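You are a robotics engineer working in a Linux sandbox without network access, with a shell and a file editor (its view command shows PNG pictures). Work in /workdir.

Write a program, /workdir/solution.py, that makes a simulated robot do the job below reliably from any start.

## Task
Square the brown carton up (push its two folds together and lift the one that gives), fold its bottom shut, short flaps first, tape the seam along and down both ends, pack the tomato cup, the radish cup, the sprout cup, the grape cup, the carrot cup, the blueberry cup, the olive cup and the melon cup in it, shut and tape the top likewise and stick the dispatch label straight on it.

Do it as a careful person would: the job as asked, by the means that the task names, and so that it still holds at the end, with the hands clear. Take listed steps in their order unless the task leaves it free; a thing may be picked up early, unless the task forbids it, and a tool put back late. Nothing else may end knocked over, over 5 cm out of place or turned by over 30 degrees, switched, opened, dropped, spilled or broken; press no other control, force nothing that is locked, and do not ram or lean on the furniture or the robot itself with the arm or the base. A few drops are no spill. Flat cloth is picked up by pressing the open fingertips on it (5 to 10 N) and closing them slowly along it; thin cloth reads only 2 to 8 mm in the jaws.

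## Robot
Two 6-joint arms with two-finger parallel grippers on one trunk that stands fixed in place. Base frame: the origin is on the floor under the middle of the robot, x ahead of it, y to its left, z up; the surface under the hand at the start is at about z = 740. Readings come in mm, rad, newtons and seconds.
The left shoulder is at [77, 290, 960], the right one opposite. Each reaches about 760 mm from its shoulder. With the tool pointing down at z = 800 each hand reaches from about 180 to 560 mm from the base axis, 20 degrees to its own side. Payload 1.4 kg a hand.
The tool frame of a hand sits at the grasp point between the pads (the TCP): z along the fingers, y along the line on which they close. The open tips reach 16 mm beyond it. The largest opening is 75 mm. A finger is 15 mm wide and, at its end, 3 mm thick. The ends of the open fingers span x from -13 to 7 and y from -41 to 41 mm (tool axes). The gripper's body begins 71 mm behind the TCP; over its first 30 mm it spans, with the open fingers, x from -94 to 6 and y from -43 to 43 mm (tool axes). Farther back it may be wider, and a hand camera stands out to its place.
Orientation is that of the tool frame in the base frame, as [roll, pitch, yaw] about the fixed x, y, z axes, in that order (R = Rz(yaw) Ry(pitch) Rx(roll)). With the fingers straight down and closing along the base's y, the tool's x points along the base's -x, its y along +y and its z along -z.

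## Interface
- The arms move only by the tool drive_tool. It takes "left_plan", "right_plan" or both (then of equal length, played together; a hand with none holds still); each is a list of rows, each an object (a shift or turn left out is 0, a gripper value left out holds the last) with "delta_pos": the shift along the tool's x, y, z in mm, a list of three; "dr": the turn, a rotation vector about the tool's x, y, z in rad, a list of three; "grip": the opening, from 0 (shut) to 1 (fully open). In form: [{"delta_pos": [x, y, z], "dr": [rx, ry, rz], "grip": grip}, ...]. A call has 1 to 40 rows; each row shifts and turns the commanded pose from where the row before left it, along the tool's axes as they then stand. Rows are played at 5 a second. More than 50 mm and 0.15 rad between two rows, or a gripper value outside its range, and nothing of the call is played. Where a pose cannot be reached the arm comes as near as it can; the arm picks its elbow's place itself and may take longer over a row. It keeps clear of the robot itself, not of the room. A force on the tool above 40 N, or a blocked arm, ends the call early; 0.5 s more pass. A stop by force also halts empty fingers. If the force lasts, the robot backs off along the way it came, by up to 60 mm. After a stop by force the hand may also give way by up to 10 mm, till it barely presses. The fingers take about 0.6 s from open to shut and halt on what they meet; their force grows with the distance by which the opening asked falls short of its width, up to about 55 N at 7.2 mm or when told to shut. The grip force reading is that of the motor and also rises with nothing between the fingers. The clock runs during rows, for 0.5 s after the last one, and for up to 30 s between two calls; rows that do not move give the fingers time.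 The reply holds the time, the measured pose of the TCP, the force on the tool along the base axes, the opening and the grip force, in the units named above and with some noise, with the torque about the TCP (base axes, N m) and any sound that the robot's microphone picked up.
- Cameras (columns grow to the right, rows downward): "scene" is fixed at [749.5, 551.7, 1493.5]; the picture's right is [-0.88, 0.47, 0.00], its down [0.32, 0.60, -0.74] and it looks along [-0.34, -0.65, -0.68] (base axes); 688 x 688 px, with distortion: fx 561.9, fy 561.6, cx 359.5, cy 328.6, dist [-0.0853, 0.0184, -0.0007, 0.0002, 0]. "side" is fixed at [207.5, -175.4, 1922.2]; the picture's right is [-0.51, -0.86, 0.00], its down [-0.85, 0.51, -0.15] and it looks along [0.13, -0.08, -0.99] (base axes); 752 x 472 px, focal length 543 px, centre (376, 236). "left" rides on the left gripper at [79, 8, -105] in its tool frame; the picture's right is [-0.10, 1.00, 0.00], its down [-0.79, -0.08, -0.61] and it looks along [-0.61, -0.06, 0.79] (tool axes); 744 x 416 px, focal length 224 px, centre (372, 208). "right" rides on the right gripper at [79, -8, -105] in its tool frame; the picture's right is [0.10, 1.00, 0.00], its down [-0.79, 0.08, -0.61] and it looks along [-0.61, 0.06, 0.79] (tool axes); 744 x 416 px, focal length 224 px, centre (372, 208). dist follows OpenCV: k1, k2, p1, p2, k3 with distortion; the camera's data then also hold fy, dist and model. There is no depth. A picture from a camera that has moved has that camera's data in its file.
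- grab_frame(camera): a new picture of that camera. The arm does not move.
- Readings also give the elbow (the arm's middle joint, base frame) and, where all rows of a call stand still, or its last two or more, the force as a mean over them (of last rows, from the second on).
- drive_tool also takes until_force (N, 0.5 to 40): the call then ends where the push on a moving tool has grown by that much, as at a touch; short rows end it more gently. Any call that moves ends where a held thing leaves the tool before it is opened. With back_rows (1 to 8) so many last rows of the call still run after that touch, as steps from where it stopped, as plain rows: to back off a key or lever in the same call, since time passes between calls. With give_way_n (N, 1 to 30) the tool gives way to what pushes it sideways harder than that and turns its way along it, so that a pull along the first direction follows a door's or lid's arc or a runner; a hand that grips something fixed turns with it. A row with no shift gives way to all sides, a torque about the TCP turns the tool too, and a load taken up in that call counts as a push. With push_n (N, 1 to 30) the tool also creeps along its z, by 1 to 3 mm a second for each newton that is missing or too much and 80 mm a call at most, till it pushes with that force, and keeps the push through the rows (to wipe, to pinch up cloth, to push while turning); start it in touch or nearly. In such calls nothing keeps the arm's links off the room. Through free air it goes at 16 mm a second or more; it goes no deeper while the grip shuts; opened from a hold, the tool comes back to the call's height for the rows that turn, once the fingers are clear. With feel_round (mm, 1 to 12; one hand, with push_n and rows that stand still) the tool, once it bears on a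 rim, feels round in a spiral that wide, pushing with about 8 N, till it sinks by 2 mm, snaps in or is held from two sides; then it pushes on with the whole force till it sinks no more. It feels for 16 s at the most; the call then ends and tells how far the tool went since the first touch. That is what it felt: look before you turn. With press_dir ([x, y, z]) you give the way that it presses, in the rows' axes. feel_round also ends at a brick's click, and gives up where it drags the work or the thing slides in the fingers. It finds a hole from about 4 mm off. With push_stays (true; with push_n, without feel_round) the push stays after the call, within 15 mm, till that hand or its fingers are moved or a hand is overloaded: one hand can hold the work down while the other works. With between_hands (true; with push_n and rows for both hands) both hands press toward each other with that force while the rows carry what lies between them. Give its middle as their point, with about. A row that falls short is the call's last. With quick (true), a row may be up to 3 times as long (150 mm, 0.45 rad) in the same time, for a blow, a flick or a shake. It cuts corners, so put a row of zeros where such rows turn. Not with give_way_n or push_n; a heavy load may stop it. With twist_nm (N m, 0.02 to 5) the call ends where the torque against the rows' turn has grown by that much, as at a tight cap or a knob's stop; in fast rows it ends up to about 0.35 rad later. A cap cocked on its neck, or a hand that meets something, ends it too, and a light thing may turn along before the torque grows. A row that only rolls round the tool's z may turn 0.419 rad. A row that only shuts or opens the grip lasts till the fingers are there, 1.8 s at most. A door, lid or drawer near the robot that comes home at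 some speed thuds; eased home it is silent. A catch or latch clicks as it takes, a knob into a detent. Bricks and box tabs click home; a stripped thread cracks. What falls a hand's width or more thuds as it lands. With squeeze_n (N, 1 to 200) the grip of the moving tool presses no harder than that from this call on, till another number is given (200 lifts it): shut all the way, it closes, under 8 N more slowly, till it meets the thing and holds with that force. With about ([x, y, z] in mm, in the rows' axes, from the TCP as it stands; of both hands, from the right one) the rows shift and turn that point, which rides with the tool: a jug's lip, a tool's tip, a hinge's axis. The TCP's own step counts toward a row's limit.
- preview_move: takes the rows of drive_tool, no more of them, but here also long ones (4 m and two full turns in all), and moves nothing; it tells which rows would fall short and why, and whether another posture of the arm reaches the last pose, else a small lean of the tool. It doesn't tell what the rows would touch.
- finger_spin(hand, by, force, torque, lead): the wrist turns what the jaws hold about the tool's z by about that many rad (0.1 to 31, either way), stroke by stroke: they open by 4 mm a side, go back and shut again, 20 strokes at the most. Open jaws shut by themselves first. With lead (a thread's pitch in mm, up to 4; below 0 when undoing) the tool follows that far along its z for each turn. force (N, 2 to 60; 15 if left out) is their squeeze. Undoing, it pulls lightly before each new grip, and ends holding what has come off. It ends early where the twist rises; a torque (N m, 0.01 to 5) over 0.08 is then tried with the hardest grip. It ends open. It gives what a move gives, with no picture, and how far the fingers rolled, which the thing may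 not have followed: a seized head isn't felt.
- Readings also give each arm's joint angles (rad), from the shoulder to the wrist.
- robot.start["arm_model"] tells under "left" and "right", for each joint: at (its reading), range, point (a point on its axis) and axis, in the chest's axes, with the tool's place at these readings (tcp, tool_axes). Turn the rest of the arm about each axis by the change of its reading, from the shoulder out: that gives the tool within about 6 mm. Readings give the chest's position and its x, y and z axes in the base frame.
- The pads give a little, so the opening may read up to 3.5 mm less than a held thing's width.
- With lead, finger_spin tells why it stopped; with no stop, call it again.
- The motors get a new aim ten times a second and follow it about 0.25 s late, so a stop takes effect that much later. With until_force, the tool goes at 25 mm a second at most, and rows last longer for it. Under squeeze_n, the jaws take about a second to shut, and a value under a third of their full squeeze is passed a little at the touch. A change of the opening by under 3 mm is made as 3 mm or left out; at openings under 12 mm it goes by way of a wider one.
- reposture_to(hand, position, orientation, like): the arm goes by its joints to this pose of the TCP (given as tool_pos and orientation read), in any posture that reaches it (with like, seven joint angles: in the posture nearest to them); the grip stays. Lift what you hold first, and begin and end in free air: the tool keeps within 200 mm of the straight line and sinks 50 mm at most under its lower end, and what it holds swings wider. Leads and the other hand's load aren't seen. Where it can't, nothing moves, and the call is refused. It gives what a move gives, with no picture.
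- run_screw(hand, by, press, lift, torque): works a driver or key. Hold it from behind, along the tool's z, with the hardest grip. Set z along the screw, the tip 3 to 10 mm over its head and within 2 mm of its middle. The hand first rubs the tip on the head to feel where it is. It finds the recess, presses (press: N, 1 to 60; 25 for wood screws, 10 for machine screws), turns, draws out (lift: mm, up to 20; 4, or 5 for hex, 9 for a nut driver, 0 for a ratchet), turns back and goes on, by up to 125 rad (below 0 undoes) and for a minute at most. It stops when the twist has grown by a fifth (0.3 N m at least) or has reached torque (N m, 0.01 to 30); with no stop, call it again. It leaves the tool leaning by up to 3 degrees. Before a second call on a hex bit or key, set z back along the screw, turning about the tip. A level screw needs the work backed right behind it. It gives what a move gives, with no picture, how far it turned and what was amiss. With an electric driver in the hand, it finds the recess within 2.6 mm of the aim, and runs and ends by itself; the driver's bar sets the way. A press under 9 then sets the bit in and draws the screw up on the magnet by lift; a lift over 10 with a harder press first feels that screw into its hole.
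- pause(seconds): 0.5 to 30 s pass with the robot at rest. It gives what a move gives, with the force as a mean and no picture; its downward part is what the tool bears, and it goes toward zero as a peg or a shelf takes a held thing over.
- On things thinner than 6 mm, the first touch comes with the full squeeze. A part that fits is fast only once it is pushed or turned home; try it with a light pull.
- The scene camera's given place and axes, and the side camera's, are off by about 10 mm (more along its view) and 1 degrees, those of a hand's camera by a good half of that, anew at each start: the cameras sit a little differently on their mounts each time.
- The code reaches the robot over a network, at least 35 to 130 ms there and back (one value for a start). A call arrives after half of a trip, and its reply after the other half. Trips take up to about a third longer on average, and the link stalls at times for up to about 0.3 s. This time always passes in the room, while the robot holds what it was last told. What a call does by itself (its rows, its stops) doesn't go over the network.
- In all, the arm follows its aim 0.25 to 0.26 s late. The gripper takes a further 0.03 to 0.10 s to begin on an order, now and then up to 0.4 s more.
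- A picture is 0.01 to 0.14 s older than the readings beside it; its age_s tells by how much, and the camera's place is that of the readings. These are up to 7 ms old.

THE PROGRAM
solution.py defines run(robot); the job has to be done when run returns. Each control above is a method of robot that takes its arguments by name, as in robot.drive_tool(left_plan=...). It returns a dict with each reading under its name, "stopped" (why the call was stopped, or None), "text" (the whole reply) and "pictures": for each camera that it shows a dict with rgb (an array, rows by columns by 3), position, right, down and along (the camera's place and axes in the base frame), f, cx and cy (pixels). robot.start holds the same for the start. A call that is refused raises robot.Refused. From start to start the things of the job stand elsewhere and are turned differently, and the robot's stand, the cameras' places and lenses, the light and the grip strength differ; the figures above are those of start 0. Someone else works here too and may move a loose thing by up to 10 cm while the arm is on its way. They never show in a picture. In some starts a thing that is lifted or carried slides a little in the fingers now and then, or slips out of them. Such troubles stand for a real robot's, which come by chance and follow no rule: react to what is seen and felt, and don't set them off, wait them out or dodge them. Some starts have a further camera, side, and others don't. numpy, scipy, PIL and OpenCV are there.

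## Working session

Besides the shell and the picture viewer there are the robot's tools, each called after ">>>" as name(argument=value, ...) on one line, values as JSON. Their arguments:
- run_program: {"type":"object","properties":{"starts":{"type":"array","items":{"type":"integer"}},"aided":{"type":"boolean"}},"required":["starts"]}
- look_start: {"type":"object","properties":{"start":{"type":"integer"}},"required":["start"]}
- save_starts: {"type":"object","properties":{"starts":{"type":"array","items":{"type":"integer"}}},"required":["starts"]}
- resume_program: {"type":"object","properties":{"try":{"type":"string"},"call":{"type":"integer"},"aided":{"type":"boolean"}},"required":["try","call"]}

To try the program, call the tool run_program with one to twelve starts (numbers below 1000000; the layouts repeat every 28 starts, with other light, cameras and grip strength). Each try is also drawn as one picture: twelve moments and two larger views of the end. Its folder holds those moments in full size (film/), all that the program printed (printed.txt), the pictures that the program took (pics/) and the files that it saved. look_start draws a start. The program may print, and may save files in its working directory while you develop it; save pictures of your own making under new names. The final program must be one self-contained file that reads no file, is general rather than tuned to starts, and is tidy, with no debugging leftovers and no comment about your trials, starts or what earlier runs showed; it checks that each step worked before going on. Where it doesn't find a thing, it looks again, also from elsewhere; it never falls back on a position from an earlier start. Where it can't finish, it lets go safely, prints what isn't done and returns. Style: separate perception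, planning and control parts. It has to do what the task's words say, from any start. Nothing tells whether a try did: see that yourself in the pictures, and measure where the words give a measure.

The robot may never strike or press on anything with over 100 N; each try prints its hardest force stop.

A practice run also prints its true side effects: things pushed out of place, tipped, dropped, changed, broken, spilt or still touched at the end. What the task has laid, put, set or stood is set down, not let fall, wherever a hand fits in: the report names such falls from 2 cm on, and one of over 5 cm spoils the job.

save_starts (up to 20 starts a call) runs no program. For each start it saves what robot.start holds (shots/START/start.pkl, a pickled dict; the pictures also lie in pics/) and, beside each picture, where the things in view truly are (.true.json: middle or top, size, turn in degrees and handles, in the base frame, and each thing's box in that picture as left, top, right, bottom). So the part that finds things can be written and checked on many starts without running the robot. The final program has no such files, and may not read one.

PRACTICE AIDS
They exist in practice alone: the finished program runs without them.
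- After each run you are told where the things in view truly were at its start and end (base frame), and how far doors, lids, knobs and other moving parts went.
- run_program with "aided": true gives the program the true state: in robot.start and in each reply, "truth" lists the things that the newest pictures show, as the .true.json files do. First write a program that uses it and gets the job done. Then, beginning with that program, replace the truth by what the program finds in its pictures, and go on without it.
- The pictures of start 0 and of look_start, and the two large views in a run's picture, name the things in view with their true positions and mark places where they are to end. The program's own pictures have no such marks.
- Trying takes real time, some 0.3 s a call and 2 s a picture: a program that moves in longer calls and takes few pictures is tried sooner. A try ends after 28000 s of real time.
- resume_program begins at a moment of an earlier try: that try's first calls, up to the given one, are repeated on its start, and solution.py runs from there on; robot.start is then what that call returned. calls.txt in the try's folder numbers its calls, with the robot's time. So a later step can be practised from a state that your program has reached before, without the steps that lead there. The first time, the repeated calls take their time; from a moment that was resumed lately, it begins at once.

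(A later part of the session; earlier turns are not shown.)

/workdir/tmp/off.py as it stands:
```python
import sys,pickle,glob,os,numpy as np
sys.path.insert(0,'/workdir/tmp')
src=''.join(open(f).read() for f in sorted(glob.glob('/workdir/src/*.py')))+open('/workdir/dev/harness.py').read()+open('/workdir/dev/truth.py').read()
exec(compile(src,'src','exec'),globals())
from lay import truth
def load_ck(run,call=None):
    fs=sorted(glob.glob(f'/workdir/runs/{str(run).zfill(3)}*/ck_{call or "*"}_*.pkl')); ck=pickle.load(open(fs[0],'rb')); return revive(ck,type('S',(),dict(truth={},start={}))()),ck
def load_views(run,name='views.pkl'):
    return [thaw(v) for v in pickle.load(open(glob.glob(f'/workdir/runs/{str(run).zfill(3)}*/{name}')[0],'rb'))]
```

```bash
cd /workdir; cat src/60_arms.py src/72_handling.py dev/fake.py; wc -c src/*.py
```

```text
# ================================================================= control

def between(start, poses, step, swing):
    """Evenly spaced poses from the start through the given ones."""
    out = []
    for goal in poses:
        far, angle = gap(start, goal)
        count = max(1, math.ceil(far / step - 1e-6), math.ceil(angle / swing - 1e-6))
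        out += [blend(start, goal, (k + 1) / count) for k in range(count)]
        start = goal
    return out


class Arms:
    """Both arms and the cameras. All poses that go in and out are true ones, in the base frame."""

    def __init__(self, robot, world):
        self.robot, self.world, self.state = robot, world, robot.start
        self.nominal = {hand: Kinematics(robot.start, hand) for hand in HANDS}
        self.calibration = Calibration(self.nominal)
        self.command = {hand: self.reading(hand) for hand in HANDS}
        self.aim, self.heard, self.adrift = {}, "", set()
        self.load = dict.fromkeys(HANDS, NO_LOAD)
        self.recalibrated()

    @property
    def kin(self):
        return self.calibration.kin

    def recalibrated(self):
        self.aim = {hand: self.true_pose(hand, self.command[hand]) for hand in HANDS}

    def reading(self, hand):
        R = Rotation.from_euler("xyz", self.state[hand + "_orientation"]).as_matrix()
        return pose(R, self.state[hand + "_tool_pos"])

    def motor_angles(self, hand, reading):
        q, rough = self.nominal[hand].inverse(reading), np.array(self.state[hand + "_joint angles"])[Kinematics.USED]
        return rough if q is None or norm(q - rough) > 2.5 else q

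    def load_on(self, hand, q):
        """The torques that the held thing's weight puts on the joints."""
        kin, load = self.nominal[hand], self.load[hand]
        return kin.torques(q, -Z * load.weight, apply(kin.forward(q), load.centre)) if load.weight else np.zeros(6)

    def sag(self, hand, q):
        return self.kin[hand].flex * (self.nominal[hand].weight_on(q) + self.load_on(hand, q))

    def bent_joints(self, hand, reading):
        q = self.motor_angles(hand, reading)
        return q + self.sag(hand, q)

    def true_pose(self, hand, reading):
        return self.kin[hand].forward(self.bent_joints(hand, reading))

    def to_command(self, hand, T):
        q = self.kin[hand].inverse(T)
        if q is None:
            return self.command[hand] @ inv(self.aim[hand]) @ T
        return self.nominal[hand].forward(q - self.sag(hand, q) - self.load_on(hand, q) / Kinematics.STIFFNESS)

    def joints(self, hand):
        return self.bent_joints(hand, self.reading(hand))

    def read(self, hand):
        return self.true_pose(hand, self.reading(hand))

    def force(self, hand):
        return np.array(self.state[hand + "_ft_force"], float)

    def opening(self, hand):
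        return float(self.state[hand + "_opening"])

    def tool_balls(self, hand, opening=None):
        return np.vstack([hand_balls(hand, self.opening(hand) if opening is None else opening), self.load[hand].balls])

    def balls(self, hand):
        return arm_balls(self.kin[hand], self.joints(hand), self.tool_balls(hand))

    def room(self, hand):
        """All that this hand has to keep clear of, with the other arm where it is now."""
        return Room(self.world.groups(), self.balls(OTHER[hand]))

    def look(self, camera):
        """A new picture, or None where the robot lacks that camera."""
        if camera not in self.robot.start["pictures"]:
            return None
        reply = self.robot.grab_frame(camera=camera)
        self.state = {**self.state, **reply}
        view = View(camera, reply["pictures"][camera])
        if camera in HANDS:
            view.joints = self.motor_angles(camera, self.reading(camera))
            view.torques = self.nominal[camera].weight_on(view.joints) + self.load_on(camera, view.joints)
            view.mount = inv(self.reading(camera)) @ view.given
        self.calibration.correct(view)
        balls = np.vstack([self.balls(hand) for hand in HANDS])
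        view.robot = balls[np.linalg.norm(balls[:, :3] - view.eye, axis=1) > 50]
        return view

    def pause(self, seconds):
        self.state = {**self.state, **self.robot.pause(seconds=seconds)}

    def row_to(self, hand, T):
        command = self.to_command(hand, T)
        step = inv(self.command[hand]) @ command
        far, angle = gap(np.eye(4), step)
        step = blend(np.eye(4), step, min(1.0, 49 / max(far, 1), 0.148 / max(angle, 0.01)))
        self.aim[hand], self.command[hand] = T, self.command[hand] @ step
        return {"delta_pos": step[:3, 3].tolist(), "dr": rotvec_of(step[:3, :3]).tolist()}

    def drive(self, paths, grips, options):
        """One call of the robot. Gives the number of rows played, and why it ended early or None."""
        plans, commands = {}, {}
        for hand, path in paths.items():
            rows, commands[hand] = zip(*[(self.row_to(hand, T), self.command[hand]) for T in path])
            if grips.get(hand) is not None:
                rows[0]["grip"] = min(1.0, max(0.0, grips[hand] / FULL_OPENING))
            plans[hand + "_plan"] = list(rows)
        self.state = self.robot.drive_tool(**plans, **options)
        text, why, played = self.state["text"], self.state["stopped"], len(rows)
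        self.heard += " ".join(line for line in text.split("\n") if line.startswith("heard"))
        if why:
            played = int(np.clip(int(re.search(r"\d+|$", why).group() or played), 1, played))
            for hand, path in paths.items():
                self.aim[hand], self.command[hand] = path[played - 1], commands[hand][played - 1]
            self.adrift.update(paths)
        self.resync(*[hand for hand in HANDS if hand + " hand" in (why or "") or hand + " hand out of reach" in text])
        return played, why or ("out of reach" if "out of reach" in text else None)

    def play(self, paths, grips=None, **options):
        """Plays poses, one a row, for one hand or both. Gives None, or why the move ended early. The robot also stops
        where a finger merely loses touch; then the move goes on."""
        self.heard, aims, alarms = "", dict(self.aim), 0
        while any(paths.values()):
            count = max(map(len, paths.values()))
            paths = {hand: path + path[-1:] * (count - len(path)) for hand, path in paths.items()}
            played, why = self.drive({hand: path[:40] for hand, path in paths.items()}, grips or {}, options)
            if why and ("left the tool" not in why or alarms > 4):
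                return why
            if why:
                hand, alarms = "left" if "left hand" in why else "right", alarms + 1
                self.check_hold(hand, 1.0)
                paths = {h: path + path[-1:] * 2 for h, path in {hand: [aims[hand]] * count, **paths}.items()}
            paths = {hand: path[played:] for hand, path in paths.items()}
        for hand in HANDS:
            self.check_hold(hand)
        return None

    def check_hold(self, hand, wait=0.0):
        load = self.load[hand]
        if load.width and wait:
            self.pause(wait)
        if self.opening(hand) < load.width - 0.01 and load.width:
            self.load[hand] = NO_LOAD
            raise Slip("the %s has slipped out of the %s hand" % (load.name, hand))

    def resync(self, *hands):
        """After a stop, the robot's command is where its tool stands."""
        for hand in hands:
            self.command[hand], self.aim[hand] = self.reading(hand), self.read(hand)
            self.adrift.add(hand)

    def anchor(self, hand):
        """In free air, tells the robot outright where the hand is meant to be, as rows only tell it by how much to move."""
        command = self.command[hand]
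        try:
            self.state = self.robot.reposture_to(hand=hand, position=command[:3, 3].tolist(), like=self.state[hand + "_joint angles"],
                                                 orientation=Rotation.from_matrix(command[:3, :3]).as_euler("xyz").tolist())
            self.adrift.discard(hand)
        except self.robot.Refused:
            pass

    def move(self, hand, *poses, step=25.0, swing=0.11, grip=None, **options):
        return self.play({hand: between(self.aim[hand], poses, step, swing)}, {hand: grip}, **options)

    def both(self, pairs, step=25.0, swing=0.11, grips=None, **options):
        """Moves both hands in step through pairs of poses (left, right)."""
        paths, last = {hand: [] for hand in HANDS}, [self.aim[hand] for hand in HANDS]
        for pair in pairs:
            count = max(len(between(a, [b], step, swing)) for a, b in zip(last, pair))
            for hand, a, b in zip(HANDS, last, pair):
                paths[hand] += [blend(a, b, (k + 1) / count) for k in range(count)]
            last = pair
        return self.play(paths, grips, **options)

    def grip(self, hand, opening, rows=1, **options):
        return self.play({hand: [self.aim[hand]] * rows}, {hand: opening}, **options)

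    def let_go(self, hand, opening):
        self.load[hand] = NO_LOAD
        self.move(hand, self.aim[hand])
        self.grip(hand, opening, 2)

    def withdraw(self, hand):
        """Takes an empty hand off whatever it touches."""
        if self.opening(hand) < 8 or self.load[hand].name:
            self.let_go(hand, self.opening(hand) + 15)
        if self.room(hand).clearance(self.balls(hand)) < 25:
            here = self.read(hand)
            self.move(hand, here, backed(here, 30), shifted(backed(here, 50), Z * 35), step=12)

    def park(self, hand):
        """Takes an arm to its own side, out of the way of the other and of the cameras."""
        head = 75 * SIDE[hand]
        place = down(flat(self.kin[hand].base) + heading(head) * 270 + Z * 985, head, 12)
        if gap(self.aim[hand], place)[0] > 20:
            self.travel(hand, place)

    def settle(self, hand, goal, point=TIP, within=1.5, tries=3):
        """Makes up for the arm's friction and sag, till a point of the free hand is where the goal has it."""
        for _ in range(tries):
            miss = apply(goal, point) - apply(self.read(hand), point)
            if norm(miss) < within or norm(miss) > 25:
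                break
            self.move(hand, shifted(self.aim[hand], 0.85 * miss))

    def travel(self, hand, goal, grip=None, room=None, pace=1.0):
        """Goes to a pose by a clear way; the fingers go to the given opening (mm) meanwhile."""
        kin = self.kin[hand]
        target = kin.inverse(goal)
        if kin.margin(target) < 0:
            raise Trouble("a pose is out of the %s arm's reach" % hand)
        balls = self.tool_balls(hand, max(self.opening(hand), grip or 0))
        room = room or self.room(hand)
        if room.clearance(arm_balls(kin, target, balls)) < 0:
            raise Trouble("something is in the %s arm's way" % hand)
        for attempt in range(3):
            start = kin.inverse(self.aim[hand])
            start = self.joints(hand) if start is None else start
            way = PathPlanner(kin, room, balls, attempt).plan(start, target)
            if way is None:
                break
            rows, last, before = [], self.aim[hand], self.aim[hand]
            for a, b in zip(way, way[1:]):
                for s in np.linspace(0, 1, 2 + int(np.abs(b - a).max() / 0.012))[1:]:
                    T = kin.forward(a + (b - a) * s)
                    far, angle = gap(last, T)
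                    if far > 36 * pace or angle > 0.125:
                        rows.append(before)
                        last = before
                    before = T
            rows = [self.aim[hand]] + between(self.aim[hand], rows + [goal], 44, 0.14)
            why = self.play({hand: rows[1:]}, {hand: grip})
            misses = [far + 200 * angle for far, angle in (gap(self.read(hand), T) for T in rows)]
            if why is None and misses[-1] < 35:
                return self.anchor(hand) if hand in self.adrift else None
            self.resync(hand)
            at = int(np.argmin(misses))
            self.move(hand, *rows[max(0, at - 4):max(1, at)][::-1])
            room = room.plus(**{"hitch %d" % attempt: [drum(pose(None, rows[min(at + 1, len(rows) - 1)][:3, 3]), 5, 5)]})
        raise Trouble("no clear way for the %s arm" % hand)


# =============================================== control: cups and the tape gun

class Handling:
    """Takes, carries and sets down the cups and the tape gun."""

    def __init__(self, arms, eyes):
        self.arms, self.eyes, self.world = arms, eyes, arms.world
        self.gun_grip = self.lean = None

    def hand_for(self, name):
        hand = min(HANDS, key=lambda hand: norm(flat(self.world.cups[name] - self.arms.kin[hand].base)) - 70 * SIDE[hand])
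        self.arms.park(OTHER[hand])
        return hand

    def find(self, hand, name):
        foot = self.eyes.cup(hand, name)
        if foot is None:
            raise Trouble("the %s cup is not to be seen" % name)
        return foot

    def take_cup(self, hand, name, head, lean):
        """False if the cup is no longer where it was seen, or has not come with the hand."""
        arms, foot = self.arms, self.world.cups[name]
        grip = cup_grip(foot, head, lean)
        arms.travel(hand, shifted(grip, Z * 70), grip=FULL_OPENING)
        arms.move(hand, shifted(grip, Z * 38))
        arms.settle(hand, shifted(grip, Z * 38))
        self.eyes.note_cups(arms.look(hand))
        if norm(self.world.cups[name] - foot) > 5:
            arms.move(hand, shifted(grip, Z * 70))
            return False
        arms.move(hand, shifted(arms.aim[hand], -Z * 38), step=15)
        arms.grip(hand, 0, 2, squeeze_n=12)
        if not 44 < arms.opening(hand) < 58:
            arms.grip(hand, FULL_OPENING, 2)
            arms.move(hand, shifted(grip, Z * 70))
            return False
        del self.world.cups[name]
        self.lean = lean
        arms.load[hand] = Load(name, 40, placed(inv(grip), cup_balls(foot)), 0.5)
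        arms.move(hand, shifted(grip, Z * 80), step=20)
        return True

    def leave_cup(self, hand, name, foot, head, lean):
        arms, grip = self.arms, cup_grip(foot, head, lean)
        arms.travel(hand, shifted(grip, Z * 80))
        arms.move(hand, shifted(grip, Z * 15), shifted(grip, -Z), step=15)
        arms.let_go(hand, FULL_OPENING)
        self.world.cups[name] = foot
        arms.move(hand, shifted(grip, Z * 70), step=20)

    def shift_cup(self, name, near, keep_out):
        """Stands a cup on a free spot of the table, close to `near` and clear of the given balls."""
        arms, world, hand = self.arms, self.world, self.hand_for(name)
        for _ in range(4):
            foot = self.find(hand, name)
            room = arms.room(hand).without(name)
            value, *plan = plan_cup_move(arms.kin[hand], hand, room, foot, free_spots(world, room, near, keep_out))
            if value > 1.3:
                break
            lean, head, spot, last = plan
            if self.take_cup(hand, name, head, lean):
                return self.leave_cup(hand, name, spot, last, lean)
        raise Trouble("there is no way to move the %s cup" % name)

    def reach_into_carton(self, hand, poses, **options):
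        """Finds out on the first of the poses how far the hand is off, and makes up for it on the others."""
        arms = self.arms
        arms.move(hand, poses[0], step=15)
        arms.settle(hand, poses[0], np.zeros(3), within=1.0)
        bias = arms.aim[hand][:3, 3] - poses[0][:3, 3]
        arms.move(hand, *[shifted(T, bias) for T in poses[1:]], **options)

    def lower_into_carton(self, hand, name, slot, way):
        arms, world = self.arms, self.world
        arms.travel(hand, way[0])
        self.reach_into_carton(hand, [*way[1:3], shifted(way[3], -Z * 2)], step=10)
        arms.let_go(hand, RELEASE)
        arms.move(hand, shifted(arms.aim[hand], Z * 38), step=15)
        arms.move(hand, way[1], step=15, grip=0)
        start = apply(way[3], vec(-6, 0, 2)) * [1, 1, 0] + on_floor(world.carton, slot[0]) * Z
        if len(slot) > 1:
            nudger = "right" if slot[0][0] < -60 else hand
            poses = plan_nudge(arms.kin[nudger], nudger, Room(world.groups()), start, on_floor(world.carton, slot[1]))
            if nudger != hand:
                arms.move(hand, way[0])
                arms.park(hand)
                hand = nudger
                arms.travel(hand, shifted(poses[0], Z * 110), grip=0)
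            self.reach_into_carton(hand, poses, step=7)
        world.cups[name] = on_floor(world.carton, slot[-1])
        world.packed.append(name)
        arms.move(hand, way[1] if len(slot) == 1 else shifted(arms.aim[hand], Z * 40))

    def pack(self, name, slot):
        """Stands a cup in a slot of the carton, if need be by way of a handier spot on the table."""
        arms, world, relays = self.arms, self.world, 0
        for _ in range(6):
            hand = self.hand_for(name)
            foot = self.find(hand, name)
            kin, room = arms.kin[hand], arms.room(hand).without(name)
            value, lean, head, way = plan_cup_into(kin, hand, room, world.carton, foot, vec(*slot[0]))
            if relays < 2 and grip_options(kin, hand, room, foot, lean)[0] > 0.8:
                self.shift_cup(name, flat(kin.base) + X * (340 - 40 * relays) + Z * TABLE, np.zeros((0, 4)))
                relays += 1
            elif value < 1.5 and self.take_cup(hand, name, head, lean):
                return self.lower_into_carton(hand, name, slot, way)
        raise Trouble("there is no way to pack the %s cup" % name)

    def clear(self, balls):
        """Moves the cups that stand among the balls out of the way."""
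        for name, foot in list(self.world.cups.items()):
            if Room({name: [cup_shape(foot)]}).clearance(balls) < 12:
                self.shift_cup(name, foot, balls)

    def put_aside(self, hand, gun_rest):
        """Sets down the cup or the gun that a hand holds."""
        arms, load = self.arms, self.arms.load[hand]
        if load.name == "tape gun":
            arms.move(hand, shifted(arms.read(hand), Z * 40), step=10)
            self.leave_gun(gun_rest, self.gun_grip)
        elif load.name in LID_COLOURS:
            room = arms.room(hand)
            spots = free_spots(self.world, room, arms.read(hand)[:3, 3], np.zeros((0, 4)))
            _, head, k = min((*grip_options(arms.kin[hand], hand, room, spot, self.lean), k) for k, spot in enumerate(spots))
            self.leave_cup(hand, load.name, spots[k], head, self.lean)

    def take_gun(self, grip):
        arms, hand = self.arms, "right"
        T = self.eyes.gun() @ grip
        arms.travel(hand, shifted(T, Z * 110), grip=52)
        arms.move(hand, shifted(T, Z * 45))
        arms.settle(hand, shifted(T, Z * 45))
        seen = find_gun([arms.look(hand)], self.world.gun)
        if seen is not None and gap(seen, self.world.gun)[0] > 14:
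            raise Trouble("the tape gun has been moved")
        arms.move(hand, shifted(arms.aim[hand], -Z * 45), step=15)
        arms.grip(hand, 0, 2, squeeze_n=200)
        if not 17 < arms.opening(hand) < 25:
            arms.let_go(hand, 52)
            raise Trouble("the tape gun is not in the fingers")
        self.world.gun, self.gun_grip, arms.load[hand] = None, grip, gun_load(grip)
        arms.move(hand, shifted(T, Z * 90), step=15)

    def leave_gun(self, G, grip):
        arms, hand, T = self.arms, "right", G @ grip
        arms.travel(hand, shifted(T, Z * 90), pace=0.6)
        arms.move(hand, shifted(T, Z * 15), T, step=15)
        arms.let_go(hand, 52)
        self.world.gun = G
        arms.move(hand, shifted(T, Z * 110))
"""python3 dev/fake.py start N | RUN[_start] CALL  - dry run of solution.py on an ideal arm"""
import sys,glob,os,pickle,numpy as np
sys.path.insert(0,'tmp')
G={'__name__':'sol'}; exec(compile(open('solution.py').read(),'solution.py','exec'),G); globals().update({k:v for k,v in G.items() if k not in('__name__','run')})
from lay import truth
import traceback
HELD={'take_cup':51,'take_gun':22,'stand_up':2.7,'slide':2.7,'take_lying_cup':46}
class Fake:
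    class Refused(Exception): pass
    def __init__(self,state,tr,pics,ck=None):
        self.start=dict(state,truth=tr,pictures=pics); self.s={k:v for k,v in state.items() if k!='pictures'}; self.tr=tr; self.pics=pics; self.ck=ck
        if ck: a=thaw(ck['job'])['arms']; self.kin=a.nominal; self.T=a.command
        else:
            self.kin={h:Kinematics(state,h) for h in HANDS}
            self.T={h:pose(Rotation.from_euler('xyz',state[h+'_orientation']).as_matrix(),state[h+'_tool_pos']) for h in HANDS}
    def grab_frame(self,camera):
        p=self.pics[camera]
        if camera not in HANDS and self.s['t']>60: p=dict(p,rgb=p['rgb']*0+90)
        if camera in HANDS:
            T=pose(Rotation.from_euler('xyz',self.s[camera+'_orientation']).as_matrix(),self.s[camera+'_tool_pos'])@camera_mount(camera)
            p=dict(p,position=T[:3,3],right=T[:3,0],down=T[:3,1],along=T[:3,2],rgb=p['rgb']*0+90)
        return dict(self.s,truth=self.tr,pictures={camera:p})
    def pause(self,**k): return dict(self.s)
    def drive_tool(self,**k):
        txt=''
        for h in HANDS:
            m=9
            for r in k.get(h+'_plan',[]):
                assert norm(r['delta_pos'])<=50 and norm(r['dr'])<=0.15,r
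                self.T[h]=self.T[h]@pose(rot(r['dr']),r['delta_pos']); q=self.kin[h].inverse(self.T[h])
                if self.kin[h].margin(q)<m: m=self.kin[h].margin(q); w=q
                if 'grip' in r: self.s[h+'_opening']=r['grip']*75 or next((HELD[f.name] for f in traceback.extract_stack()[::-1][:7] if f.name in HELD),0)
                if q is not None: self.s[h+'_joint angles']=np.insert(q,2,0).tolist()
            if m<0.04: txt+=f'!! {h} margin {m:.2f} q={np.round(w,2).tolist() if w is not None else None}\n'
            if h+'_plan' in k: self.s[h+'_tool_pos']=self.T[h][:3,3].tolist(); self.s[h+'_orientation']=Rotation.from_matrix(self.T[h][:3,:3]).as_euler('xyz').tolist(); self.s[h+'_ft_force']=[0,0,0]
            self.s['t']+=0.25+0.2*len(k.get(h+'_plan',[]))/(1+('left_plan' in k and 'right_plan' in k))
        self.s.update(text=txt,stopped=None); return dict(self.s)
def make(a,b):
    if a=='start':
        st=pickle.load(open(f'/workdir/shots/{b}/start.pkl','rb')); return Fake(st,list(truth(int(b)).values()),st['pictures'])
    f=glob.glob(f'/workdir/runs/{a.zfill(3)}*/ck_{b}_*.pkl')[0]; ck=pickle.load(open(f,'rb'))
    return Fake(thaw(ck['job'])['arms'].state,list(ck['truth'].values()),pickle.load(open('/workdir/shots/0/start.pkl','rb'))['pictures'],ck)
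if __name__=='__main__':
    robot=make(*sys.argv[1:3]); os.makedirs('tmp/dry',exist_ok=True); os.chdir('tmp/dry')
    G['run'](robot)
  4370 src/10_geometry.py
  6722 src/20_kinematics.py
  5049 src/30_body.py
  7101 src/35_things.py
  9444 src/40_views.py
  5243 src/42_calibration.py
  7308 src/44_outlines.py
  7755 src/46_finding.py
  7960 src/50_paths.py
  6894 src/52_grips.py
 11870 src/54_carton_moves.py
  1805 src/56_tape_moves.py
  1741 src/58_label_moves.py
 12293 src/60_arms.py
  8270 src/70_eyes.py
  7397 src/72_handling.py
 11106 src/74_carton_work.py
  3886 src/76_taping.py
  2375 src/78_labelling.py
  7651 src/80_job.py
   486 src/90_run.py
136726 total
```

```bash
cd /workdir; cat src/35_things.py; grep -n "^def \|^class " src/{10,20,30,40,42,44,46,50,52,54,56,58}*.py | cut -d: -f3- | cut -c1-150 | tr '\n' ';' | sed 's/def //g'
```

```text
# ====================================================== models: the things

CUP_RADIUS, CUP_HEIGHT = 27.0, 60.0
HALF_LENGTH, HALF_WIDTH, HALF_HEIGHT, BOARD, FLAP = 125.0, 85.0, 48.0, 4.0, 86.0
SIDES = ("left", "right", "near", "far")
LABEL_HALF, FEEDER_HEIGHT = vec(38, 57), 75.0
LEAFLET_HALF, LEAFLET_LEAN = vec(2, 210, 163), 36.0
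HUB, ROLLER, ROLLER_RADIUS = vec(129.5, 27.5, 24), vec(231, -32, 0), 14.5
GUN_HEIGHT, GUN_WEIGHT, GUN_CENTRE = 29.0, 4.0, vec(95, 15, 0)
GUN_BALLS = np.array([[-45, 0, 0, 22], [-15, 0, 0, 22], [128, 26, 0, 52], [100, 50, 0, 30], [154, 50, 0, 30],
                      [128, 55, 0, 30], [150, 2, 0, 30], [95, 2, 0, 30], [185, -10, 0, 28], [212, -18, 14, 16],
                      [212, -18, -14, 16], [231, -32, 14, 14], [231, -32, -14, 14]], float)


class Load:
    """What a hand holds: the least opening that it leaves and, in the tool's frame, balls that cover it, its weight
    and where that acts."""

    def __init__(self, name, width=0.0, balls=np.zeros((0, 4)), weight=0.0, centre=(0, 0, 0)):
        self.name, self.width, self.balls = name, width, balls
        self.weight, self.centre = weight, np.asarray(centre, float)


NO_LOAD, FLAP_LOAD = Load(None), Load("carton", 1.2)


def gun_load(grip):
    return Load("tape gun", 15, placed(inv(grip), GUN_BALLS), GUN_WEIGHT, apply(inv(grip), GUN_CENTRE))


class Carton:
    """The carton as a ring of four walls. Its frame has x along the length, toward the robot's right, and z
    through the opening that is being worked on. Flap angles run from 0 (straight on) to 90 (shut)."""

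    def __init__(self, T, skew=90.0, upper=None, lower=None):
        self.T, self.skew = T, skew
        self.upper = dict(upper or dict.fromkeys(SIDES, 0.0))
        self.lower = dict(lower or dict.fromkeys(SIDES, 0.0))

    def but(self, T=None, skew=None, **upper):
        return Carton(self.T if T is None else T, self.skew if skew is None else skew, {**self.upper, **upper},
                      self.lower)

    def wall(self, side):
        """A wall's frame (x along it, y outward, z as the carton's) at its middle, and its half length."""
        slant = vec(cosd(self.skew), sind(self.skew), 0)
        across = vec(slant[1], -slant[0], 0)
        out, middle, half = {"left": (-across, -X * HALF_LENGTH, HALF_WIDTH), "right": (across, X * HALF_LENGTH, HALF_WIDTH),
                             "near": (-Y, -slant * HALF_WIDTH, HALF_LENGTH), "far": (Y, slant * HALF_WIDTH, HALF_LENGTH)}[side]
        return self.T @ pose(axes_zy(Z, out), middle + out * BOARD / 2), half

    def flap(self, side, angle=None, upper=True):
        """A flap's frame on the middle of its crease: x along the crease, y out of its face, z toward its edge."""
        W, half = self.wall(side)
        if angle is None:
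            angle = (self.upper if upper else self.lower)[side]
        height = HALF_HEIGHT - (BOARD if half == HALF_WIDTH else 0)
        return W @ pose(None if upper else turn(Y, 180)) @ pose(turn(X, angle), Z * height)

    def flap_shape(self, side, angle=None, upper=True):
        return box(self.flap(side, angle, upper) @ pose(None, Z * FLAP / 2), [self.wall(side)[1] - 2, BOARD / 2, FLAP / 2])

    def groups(self):
        walls = [box(W, [half + 2, BOARD / 2, HALF_HEIGHT]) for W, half in map(self.wall, SIDES)]
        out = {"carton": walls + [self.flap_shape(side, upper=False) for side in SIDES]}
        return {**out, **{side + " flap": [self.flap_shape(side)] for side in SIDES}}

    def shapes(self):
        return [shape for group in self.groups().values() for shape in group]

    def set_down(self):
        lowest = min(T[2, 3] - np.abs(T[2, :3]) @ half for T, half, _ in self.shapes())
        return self.but(shifted(self.T, Z * (TABLE - lowest)))

    def turned_over(self):
        """The same carton in a frame whose z goes through the other opening."""
        swap = {"left": "left", "right": "right", "near": "far", "far": "near"}
        return Carton(self.T @ pose(turn(X, 180)), 180 - self.skew, {s: self.lower[swap[s]] for s in SIDES},
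                      {s: self.upper[swap[s]] for s in SIDES})


def lying_carton(corner, along, skew):
    """The carton on its long wall, given the left end of that wall on the table and the way along it."""
    middle = corner + along * (HALF_LENGTH + HALF_WIDTH * cosd(skew)) + Z * (BOARD + HALF_WIDTH * sind(skew))
    return Carton(pose(axes_zx(cross(along, Z), along), middle), skew)


def corners(shapes):
    return np.vstack([apply(T, half * np.array(list(itertools.product((-1, 1), repeat=3)))) for T, half, _ in shapes])


def cup_shape(foot):
    return drum(pose(None, foot + Z * CUP_HEIGHT / 2), CUP_RADIUS + 1, CUP_HEIGHT / 2)


def lying_cup_shape(C):
    """C is the cup's frame: at its foot, with z toward the lid."""
    return drum(C @ pose(None, Z * CUP_HEIGHT / 2), CUP_RADIUS + 1, CUP_HEIGHT / 2)


def cup_balls(foot):
    return np.array([[*(foot + Z * height), CUP_RADIUS + 1] for height in (26, 38)])


def gun_shapes(G):
    return [box(G, [60, 12, 20]), drum(G @ pose(None, [128, 26, 2]), 55, 30), drum(G @ pose(None, ROLLER), 15, 28),
            box(G @ pose(turn(Z, -55), [197, 0, 0]), [55, 16, 28]), box(G @ pose(None, [150, -10, -27]), [85, 35, 2])]


def red_parts(G):
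    """The gun's handle, and its hub as a twelve-sided plate."""
    hub = [box(G @ pose(turn(Z, way), HUB), [34.7, 9.3, 0.5]) for way in range(0, 180, 30)]
    return [box(G @ pose(None, [5, 0, -1.5]), [64.5, 10.4, 15.3])] + hub


def feeder_shapes(L):
    """L is the label's frame: y along its length, away from the end that stands out."""
    return [box(L @ pose(None, [0, 26, -FEEDER_HEIGHT / 2]), [60, 59, FEEDER_HEIGHT / 2]), box(L, [*LABEL_HALF, 1])]


class World:
    def __init__(self):
        self.cups, self.carton, self.gun, self.label, self.leaflet = {}, None, None, None, []
        self.table, self.packed, self.fallen = None, [], {}

    def overhang(self, points):
        """How far the points stand out beyond the table; below 0 if they are all on it."""
        T, half, _ = self.table
        return float((np.abs(apply(inv(T), points))[..., :2] - half[:2]).max())

    def groups(self):
        out = dict(FIXED_SHAPES)
        out.update({name: [cup_shape(foot)] for name, foot in self.cups.items()})
        out.update({name: [lying_cup_shape(C)] for name, C in self.fallen.items()})
        if self.carton is not None:
            out.update(self.carton.groups())
        if self.gun is not None:
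            out["gun"] = gun_shapes(self.gun)
        if self.label is not None:
            out["feeder"] = feeder_shapes(self.label)
        if self.leaflet:
            out["leaflet"] = self.leaflet
        return out


def filling(shapes):
    """Points, as balls of no size, that fill the parts of the shapes that are as low as a cup."""
    grid = plane_grid((100, -800), (900, 700), 14.0, 0).reshape(-1, 3)
    balls = np.vstack([np.column_stack([grid + Z * (TABLE + height), np.zeros(len(grid))]) for height in (5, 30, 55)])
    return balls[Room({"shapes": shapes}).gaps(balls).min(0) < 8]
vec(*values):;unit(v):;norm(v):;cross(a, b):;sind(degrees):;cosd(degrees):;rot(rotvec):;turn(axis, degrees):;rotvec_of(R):;pose(R=None, p=(0, 0, 0)):;inv(T):;apply(T, points):;shifted(T, d):;about(point, axis, degrees):;axes_zx(z, x):;axes_zy(z, y):;heading(degrees):;bearing(v):;wrap(degrees, period=360.0):;blend(A, B, s):;gap(A, B):;flat(v):;down(p, head=0.0, lean=0.0):;attitude(head, pitch, roll):;tool_at(place, R, point):;backed(T, distance):;minimise(cost, seeds, spread, rounds=14, brood=14, seed=1):;class Trouble(Exception):;class Slip(Trouble):;class Kinematics:;box(T, half):;drum(T, radius, half_height):;hand_balls(hand, opening):;close_hand(hand, opening):;placed(T, balls):;arm_balls(kin, q, tool_balls):;class Room:;ball_gap(a, b):;screened(eye, points, balls):;class View:;ramp(value, low, high):;plane_grid(low, high, step, height):;disc(radius):;peaks(score, least, radius, count):;sticker_outline(view, white, centre):;lid_name(ring):;find_lids(view, height=TABLE + CUP_HEIGHT, low=(-50, -900), high=(950, 750)):;locate_lid(view, name, guess, reach=20.0):;class Calibration:;cardboard(view):;wood(view):;red_plastic(view):;brown_tape(view):;white_paper(view):;dark_plastic(view):;first_hits(eye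, points, shapes):;edge_points(shapes):;class Outline:;fit_shapes(outlines, model, spread, reaches=(36, 20, 10, 7)):;nudged(T, x):;fit_carton(views, *beliefs):;class Plan:;oblong(half_x, half_y, middle=(0, 0), hollow=0.0):;around(guess):;find_flat_carton(views):;find_gun(views, guess=None):;find_label(views, table, guess=None):;find_table(views, carton):;find_leaflet(views, table):;median_look(views, material, points):;tape_cover(views, carton):;find_stuck_label(views, spot):;class PathPlanner:;strain(kin, T, room, tool_balls, skip=None, want=25.0):;camera_mount(hand):;in_sight(camera, points, balls):;plan_survey(kin, hand, room, tool_balls, lids, count, done, seed=0):;plan_view(kin, hand, room, tool_balls, points, eye, near=None, seed=1):;cup_grip(foot, head, lean):;grip_options(kin, hand, room, foot, lean):;plan_cup_move(kin, hand, room, foot, spots):;free_spots(world, room, near, keep_out):;on_floor(carton, spot):;plan_packing(kin, hand, room, carton, spot, lean):;plan_cup_into(kin, hand, room, carton, foot, spot):;plan_nudge(kin, hand, room, start, goal):;plan_gun_rest(kin, world, room, keep_out):;class Squaring:;carry_path(carton, goal, count, lift):;flap_grip(carton, along, slant, bend, flip, depth=26.0):;plan_stand_up(kin, hand, carton, room, goal):;class Touch:;end_pinch(C, hand, pivot, way, lean):;plan_lay_down(kins, carton, room, goal):;hook(carton, hand, angle, off=0.0, radius=63.0):;flat_press(carton, side, angle, slope, up=0.0, along=-65.0, opening=34.0):;straddle(carton, hand, short, far, slack=0.0):;far_hook(carton, angle, off=0.0, opening=44.0):;short_flap_grip(carton, hand):;plan_site(world):;work_space(carton, site):;tape_touch(carton, grip, face, s, slope, off=0.0):;plan_brace(kin, carton, room, others):;label_grip(L, slant, pitch, angle):;label_spot(carton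):;plan_label(kin, room, L, spot):;wiping(spot, x, y):;
```

```bash
cd /workdir; df -h . | tail -1; du -sh runs; sed -n 1,75p src/40_views.py; cat tmp/recs.py; ls runs/095*/ | head -30; ls runs/095*/pics | head -5
```

```text
/dev/vda        252G  3.2G   78G   4% /
1.6G	runs


# ===================================================== perception: pictures

TABLE_HUES = vec(0.11, -0.33)


class View:
    """A picture, with the lens and the pose of the camera that took it."""

    def __init__(self, camera, picture):
        self.camera = camera
        self.rgb = np.asarray(picture["rgb"], np.float32)
        self.rgb *= 200 / max(float(np.percentile(self.rgb[::4, ::4], 98)), 5.0)
        self.focal = vec(picture["f"], picture.get("fy", picture["f"]))
        self.centre = vec(picture["cx"], picture["cy"])
        self.dist = np.array(picture.get("dist", np.zeros(5)), float)
        self.T = self.given = pose(axes_zx(picture["along"], picture["right"]), picture["position"])
        self.joints = self.torques = self.mount = None
        self.robot, self.tint, self.doubt = np.zeros((0, 4)), TABLE_HUES, 2.0

    @property
    def eye(self):
        return self.T[:3, 3]

    def hues(self):
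        """How much redder and how much bluer than the table each pixel is. Shade does not change these."""
        smooth = np.log(cv2.GaussianBlur(self.rgb, (0, 0), 0.7) + 3)
        return (smooth[..., ::2] - smooth[..., 1:2] - self.tint).astype(np.float32)

    def shows(self, points, margin=2.0):
        """Which points are in the picture and not behind the robot's arms."""
        return self.inside(self.project(points), margin) & ~screened(self.eye, points, self.robot)

    def project(self, points, T=None):
        """The pixels of points; those behind the camera or far off its axis land outside the picture."""
        T = self.T if T is None else T
        local = (np.asarray(points, float) - T[:3, 3]) @ T[:3, :3]
        depth = np.maximum(local[..., 2], 1e-3)
        x, y = np.clip(local[..., 0] / depth, -3, 3), np.clip(local[..., 1] / depth, -3, 3)
        if self.dist.any():
            k1, k2, p1, p2, k3 = self.dist
            r = x * x + y * y
            s = 1 + r * (k1 + r * (k2 + r * k3))
            x, y = x * s + 2 * p1 * x * y + p2 * (r + 2 * x * x), y * s + p1 * (r + 2 * y * y) + 2 * p2 * x * y
        return np.stack([x, y], -1) * self.focal + self.centre

    def on_plane(self, pixel, height):
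        """Where the ray through a pixel meets a level plane."""
        K = np.array([[self.focal[0], 0, self.centre[0]], [0, self.focal[1], self.centre[1]], [0, 0, 1]])
        xy = cv2.undistortPoints(np.array(pixel, float).reshape(1, 1, 2), K, self.dist).ravel()
        ray = self.T[:3, :3] @ np.append(xy, 1)
        return self.eye + ray * (height - self.eye[2]) / ray[2]

    def inside(self, pixels, margin=2.0):
        size = vec(*self.rgb.shape[1::-1])
        return ((pixels > margin) & (pixels < size - margin)).all(-1)

    def at(self, pixels, image=None):
        """The picture's values at pixels, an array of any shape."""
        image = self.rgb if image is None else image
        rows = pixels.reshape(-1, pixels.shape[-2] if pixels.ndim > 2 else 1, 2).astype(np.float32) - 0.5
        values = cv2.remap(image, rows, None, cv2.INTER_LINEAR, borderMode=cv2.BORDER_REPLICATE)
        return values.reshape(pixels.shape[:-1] + image.shape[2:])

    def grain(self, points):
        """The mm that a pixel covers at points of a level plane, in its coarser direction."""
        ray = np.asarray(points, float) - self.eye
        return np.abs(ray @ self.T[:3, 2]) / self.focal[0] * np.linalg.norm(ray, axis=-1) / np.maximum(-ray[..., 2], 1)


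def ramp(value, low, high):
    return np.clip((value - low) / (high - low), 0, 1)


exec(open('/workdir/tmp/off.py').read())
def recs(kind):
    for f in sorted(glob.glob(f'/workdir/runs/*/rec_{kind}_*.pkl')):
        r=thaw(pickle.load(open(f,'rb')))
        for v in r['views']: v.rgb=v.rgb.astype(np.float32)
        yield f.split('runs/')[1].replace('_start','s').replace('/rec_'+kind,'')[:-4],r
def draw(v,shapes,col,im=None):
    im=np.clip(v.rgb,0,255).astype(np.uint8)[:,:,::-1].copy() if im is None else im
    for T,h,d in shapes:
        P=apply(T,h*np.array(list(itertools.product((-1,1),repeat=3))))
        for a in range(8):
            for b in (a^1,a^2,a^4):
                if a<b: cv2.polylines(im,[(v.project(np.linspace(P[a],P[b],6))*16-8).astype(np.int32)],False,col,1,cv2.LINE_AA,4)
    return im
def sheet(ims,cols,name='/workdir/tmp/m.png',sc=1):
    ims=[cv2.resize(i,None,fx=sc,fy=sc,interpolation=cv2.INTER_AREA if sc<1 else cv2.INTER_CUBIC) for i in ims]
    H=max(i.shape[0] for i in ims);W=max(i.shape[1] for i in ims); out=np.zeros(((len(ims)+cols-1)//cols*H,cols*W,3),np.uint8)
    for k,i in enumerate(ims): out[k//cols*H:k//cols*H+i.shape[0],k%cols*W:k%cols*W+i.shape[1]]=i
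    cv2.imwrite(name,out)
def crop(v,im,pts,size=370):
    p=v.project(pts); lo,hi=p.min(0)-25,p.max(0)+25; c=(lo+hi)/2; s=max(hi-lo)
    M=np.array([[size/s,0,size/2-c[0]*size/s],[0,size/s,size/2-c[1]*size/s]])
    return cv2.warpAffine(im,M,(size,size),flags=cv2.INTER_CUBIC)
calls.txt
film
film.png
pics
printed.txt
solution.py
000_left.json
000_left.png
000_right.json
000_right.png
000_scene.json
```

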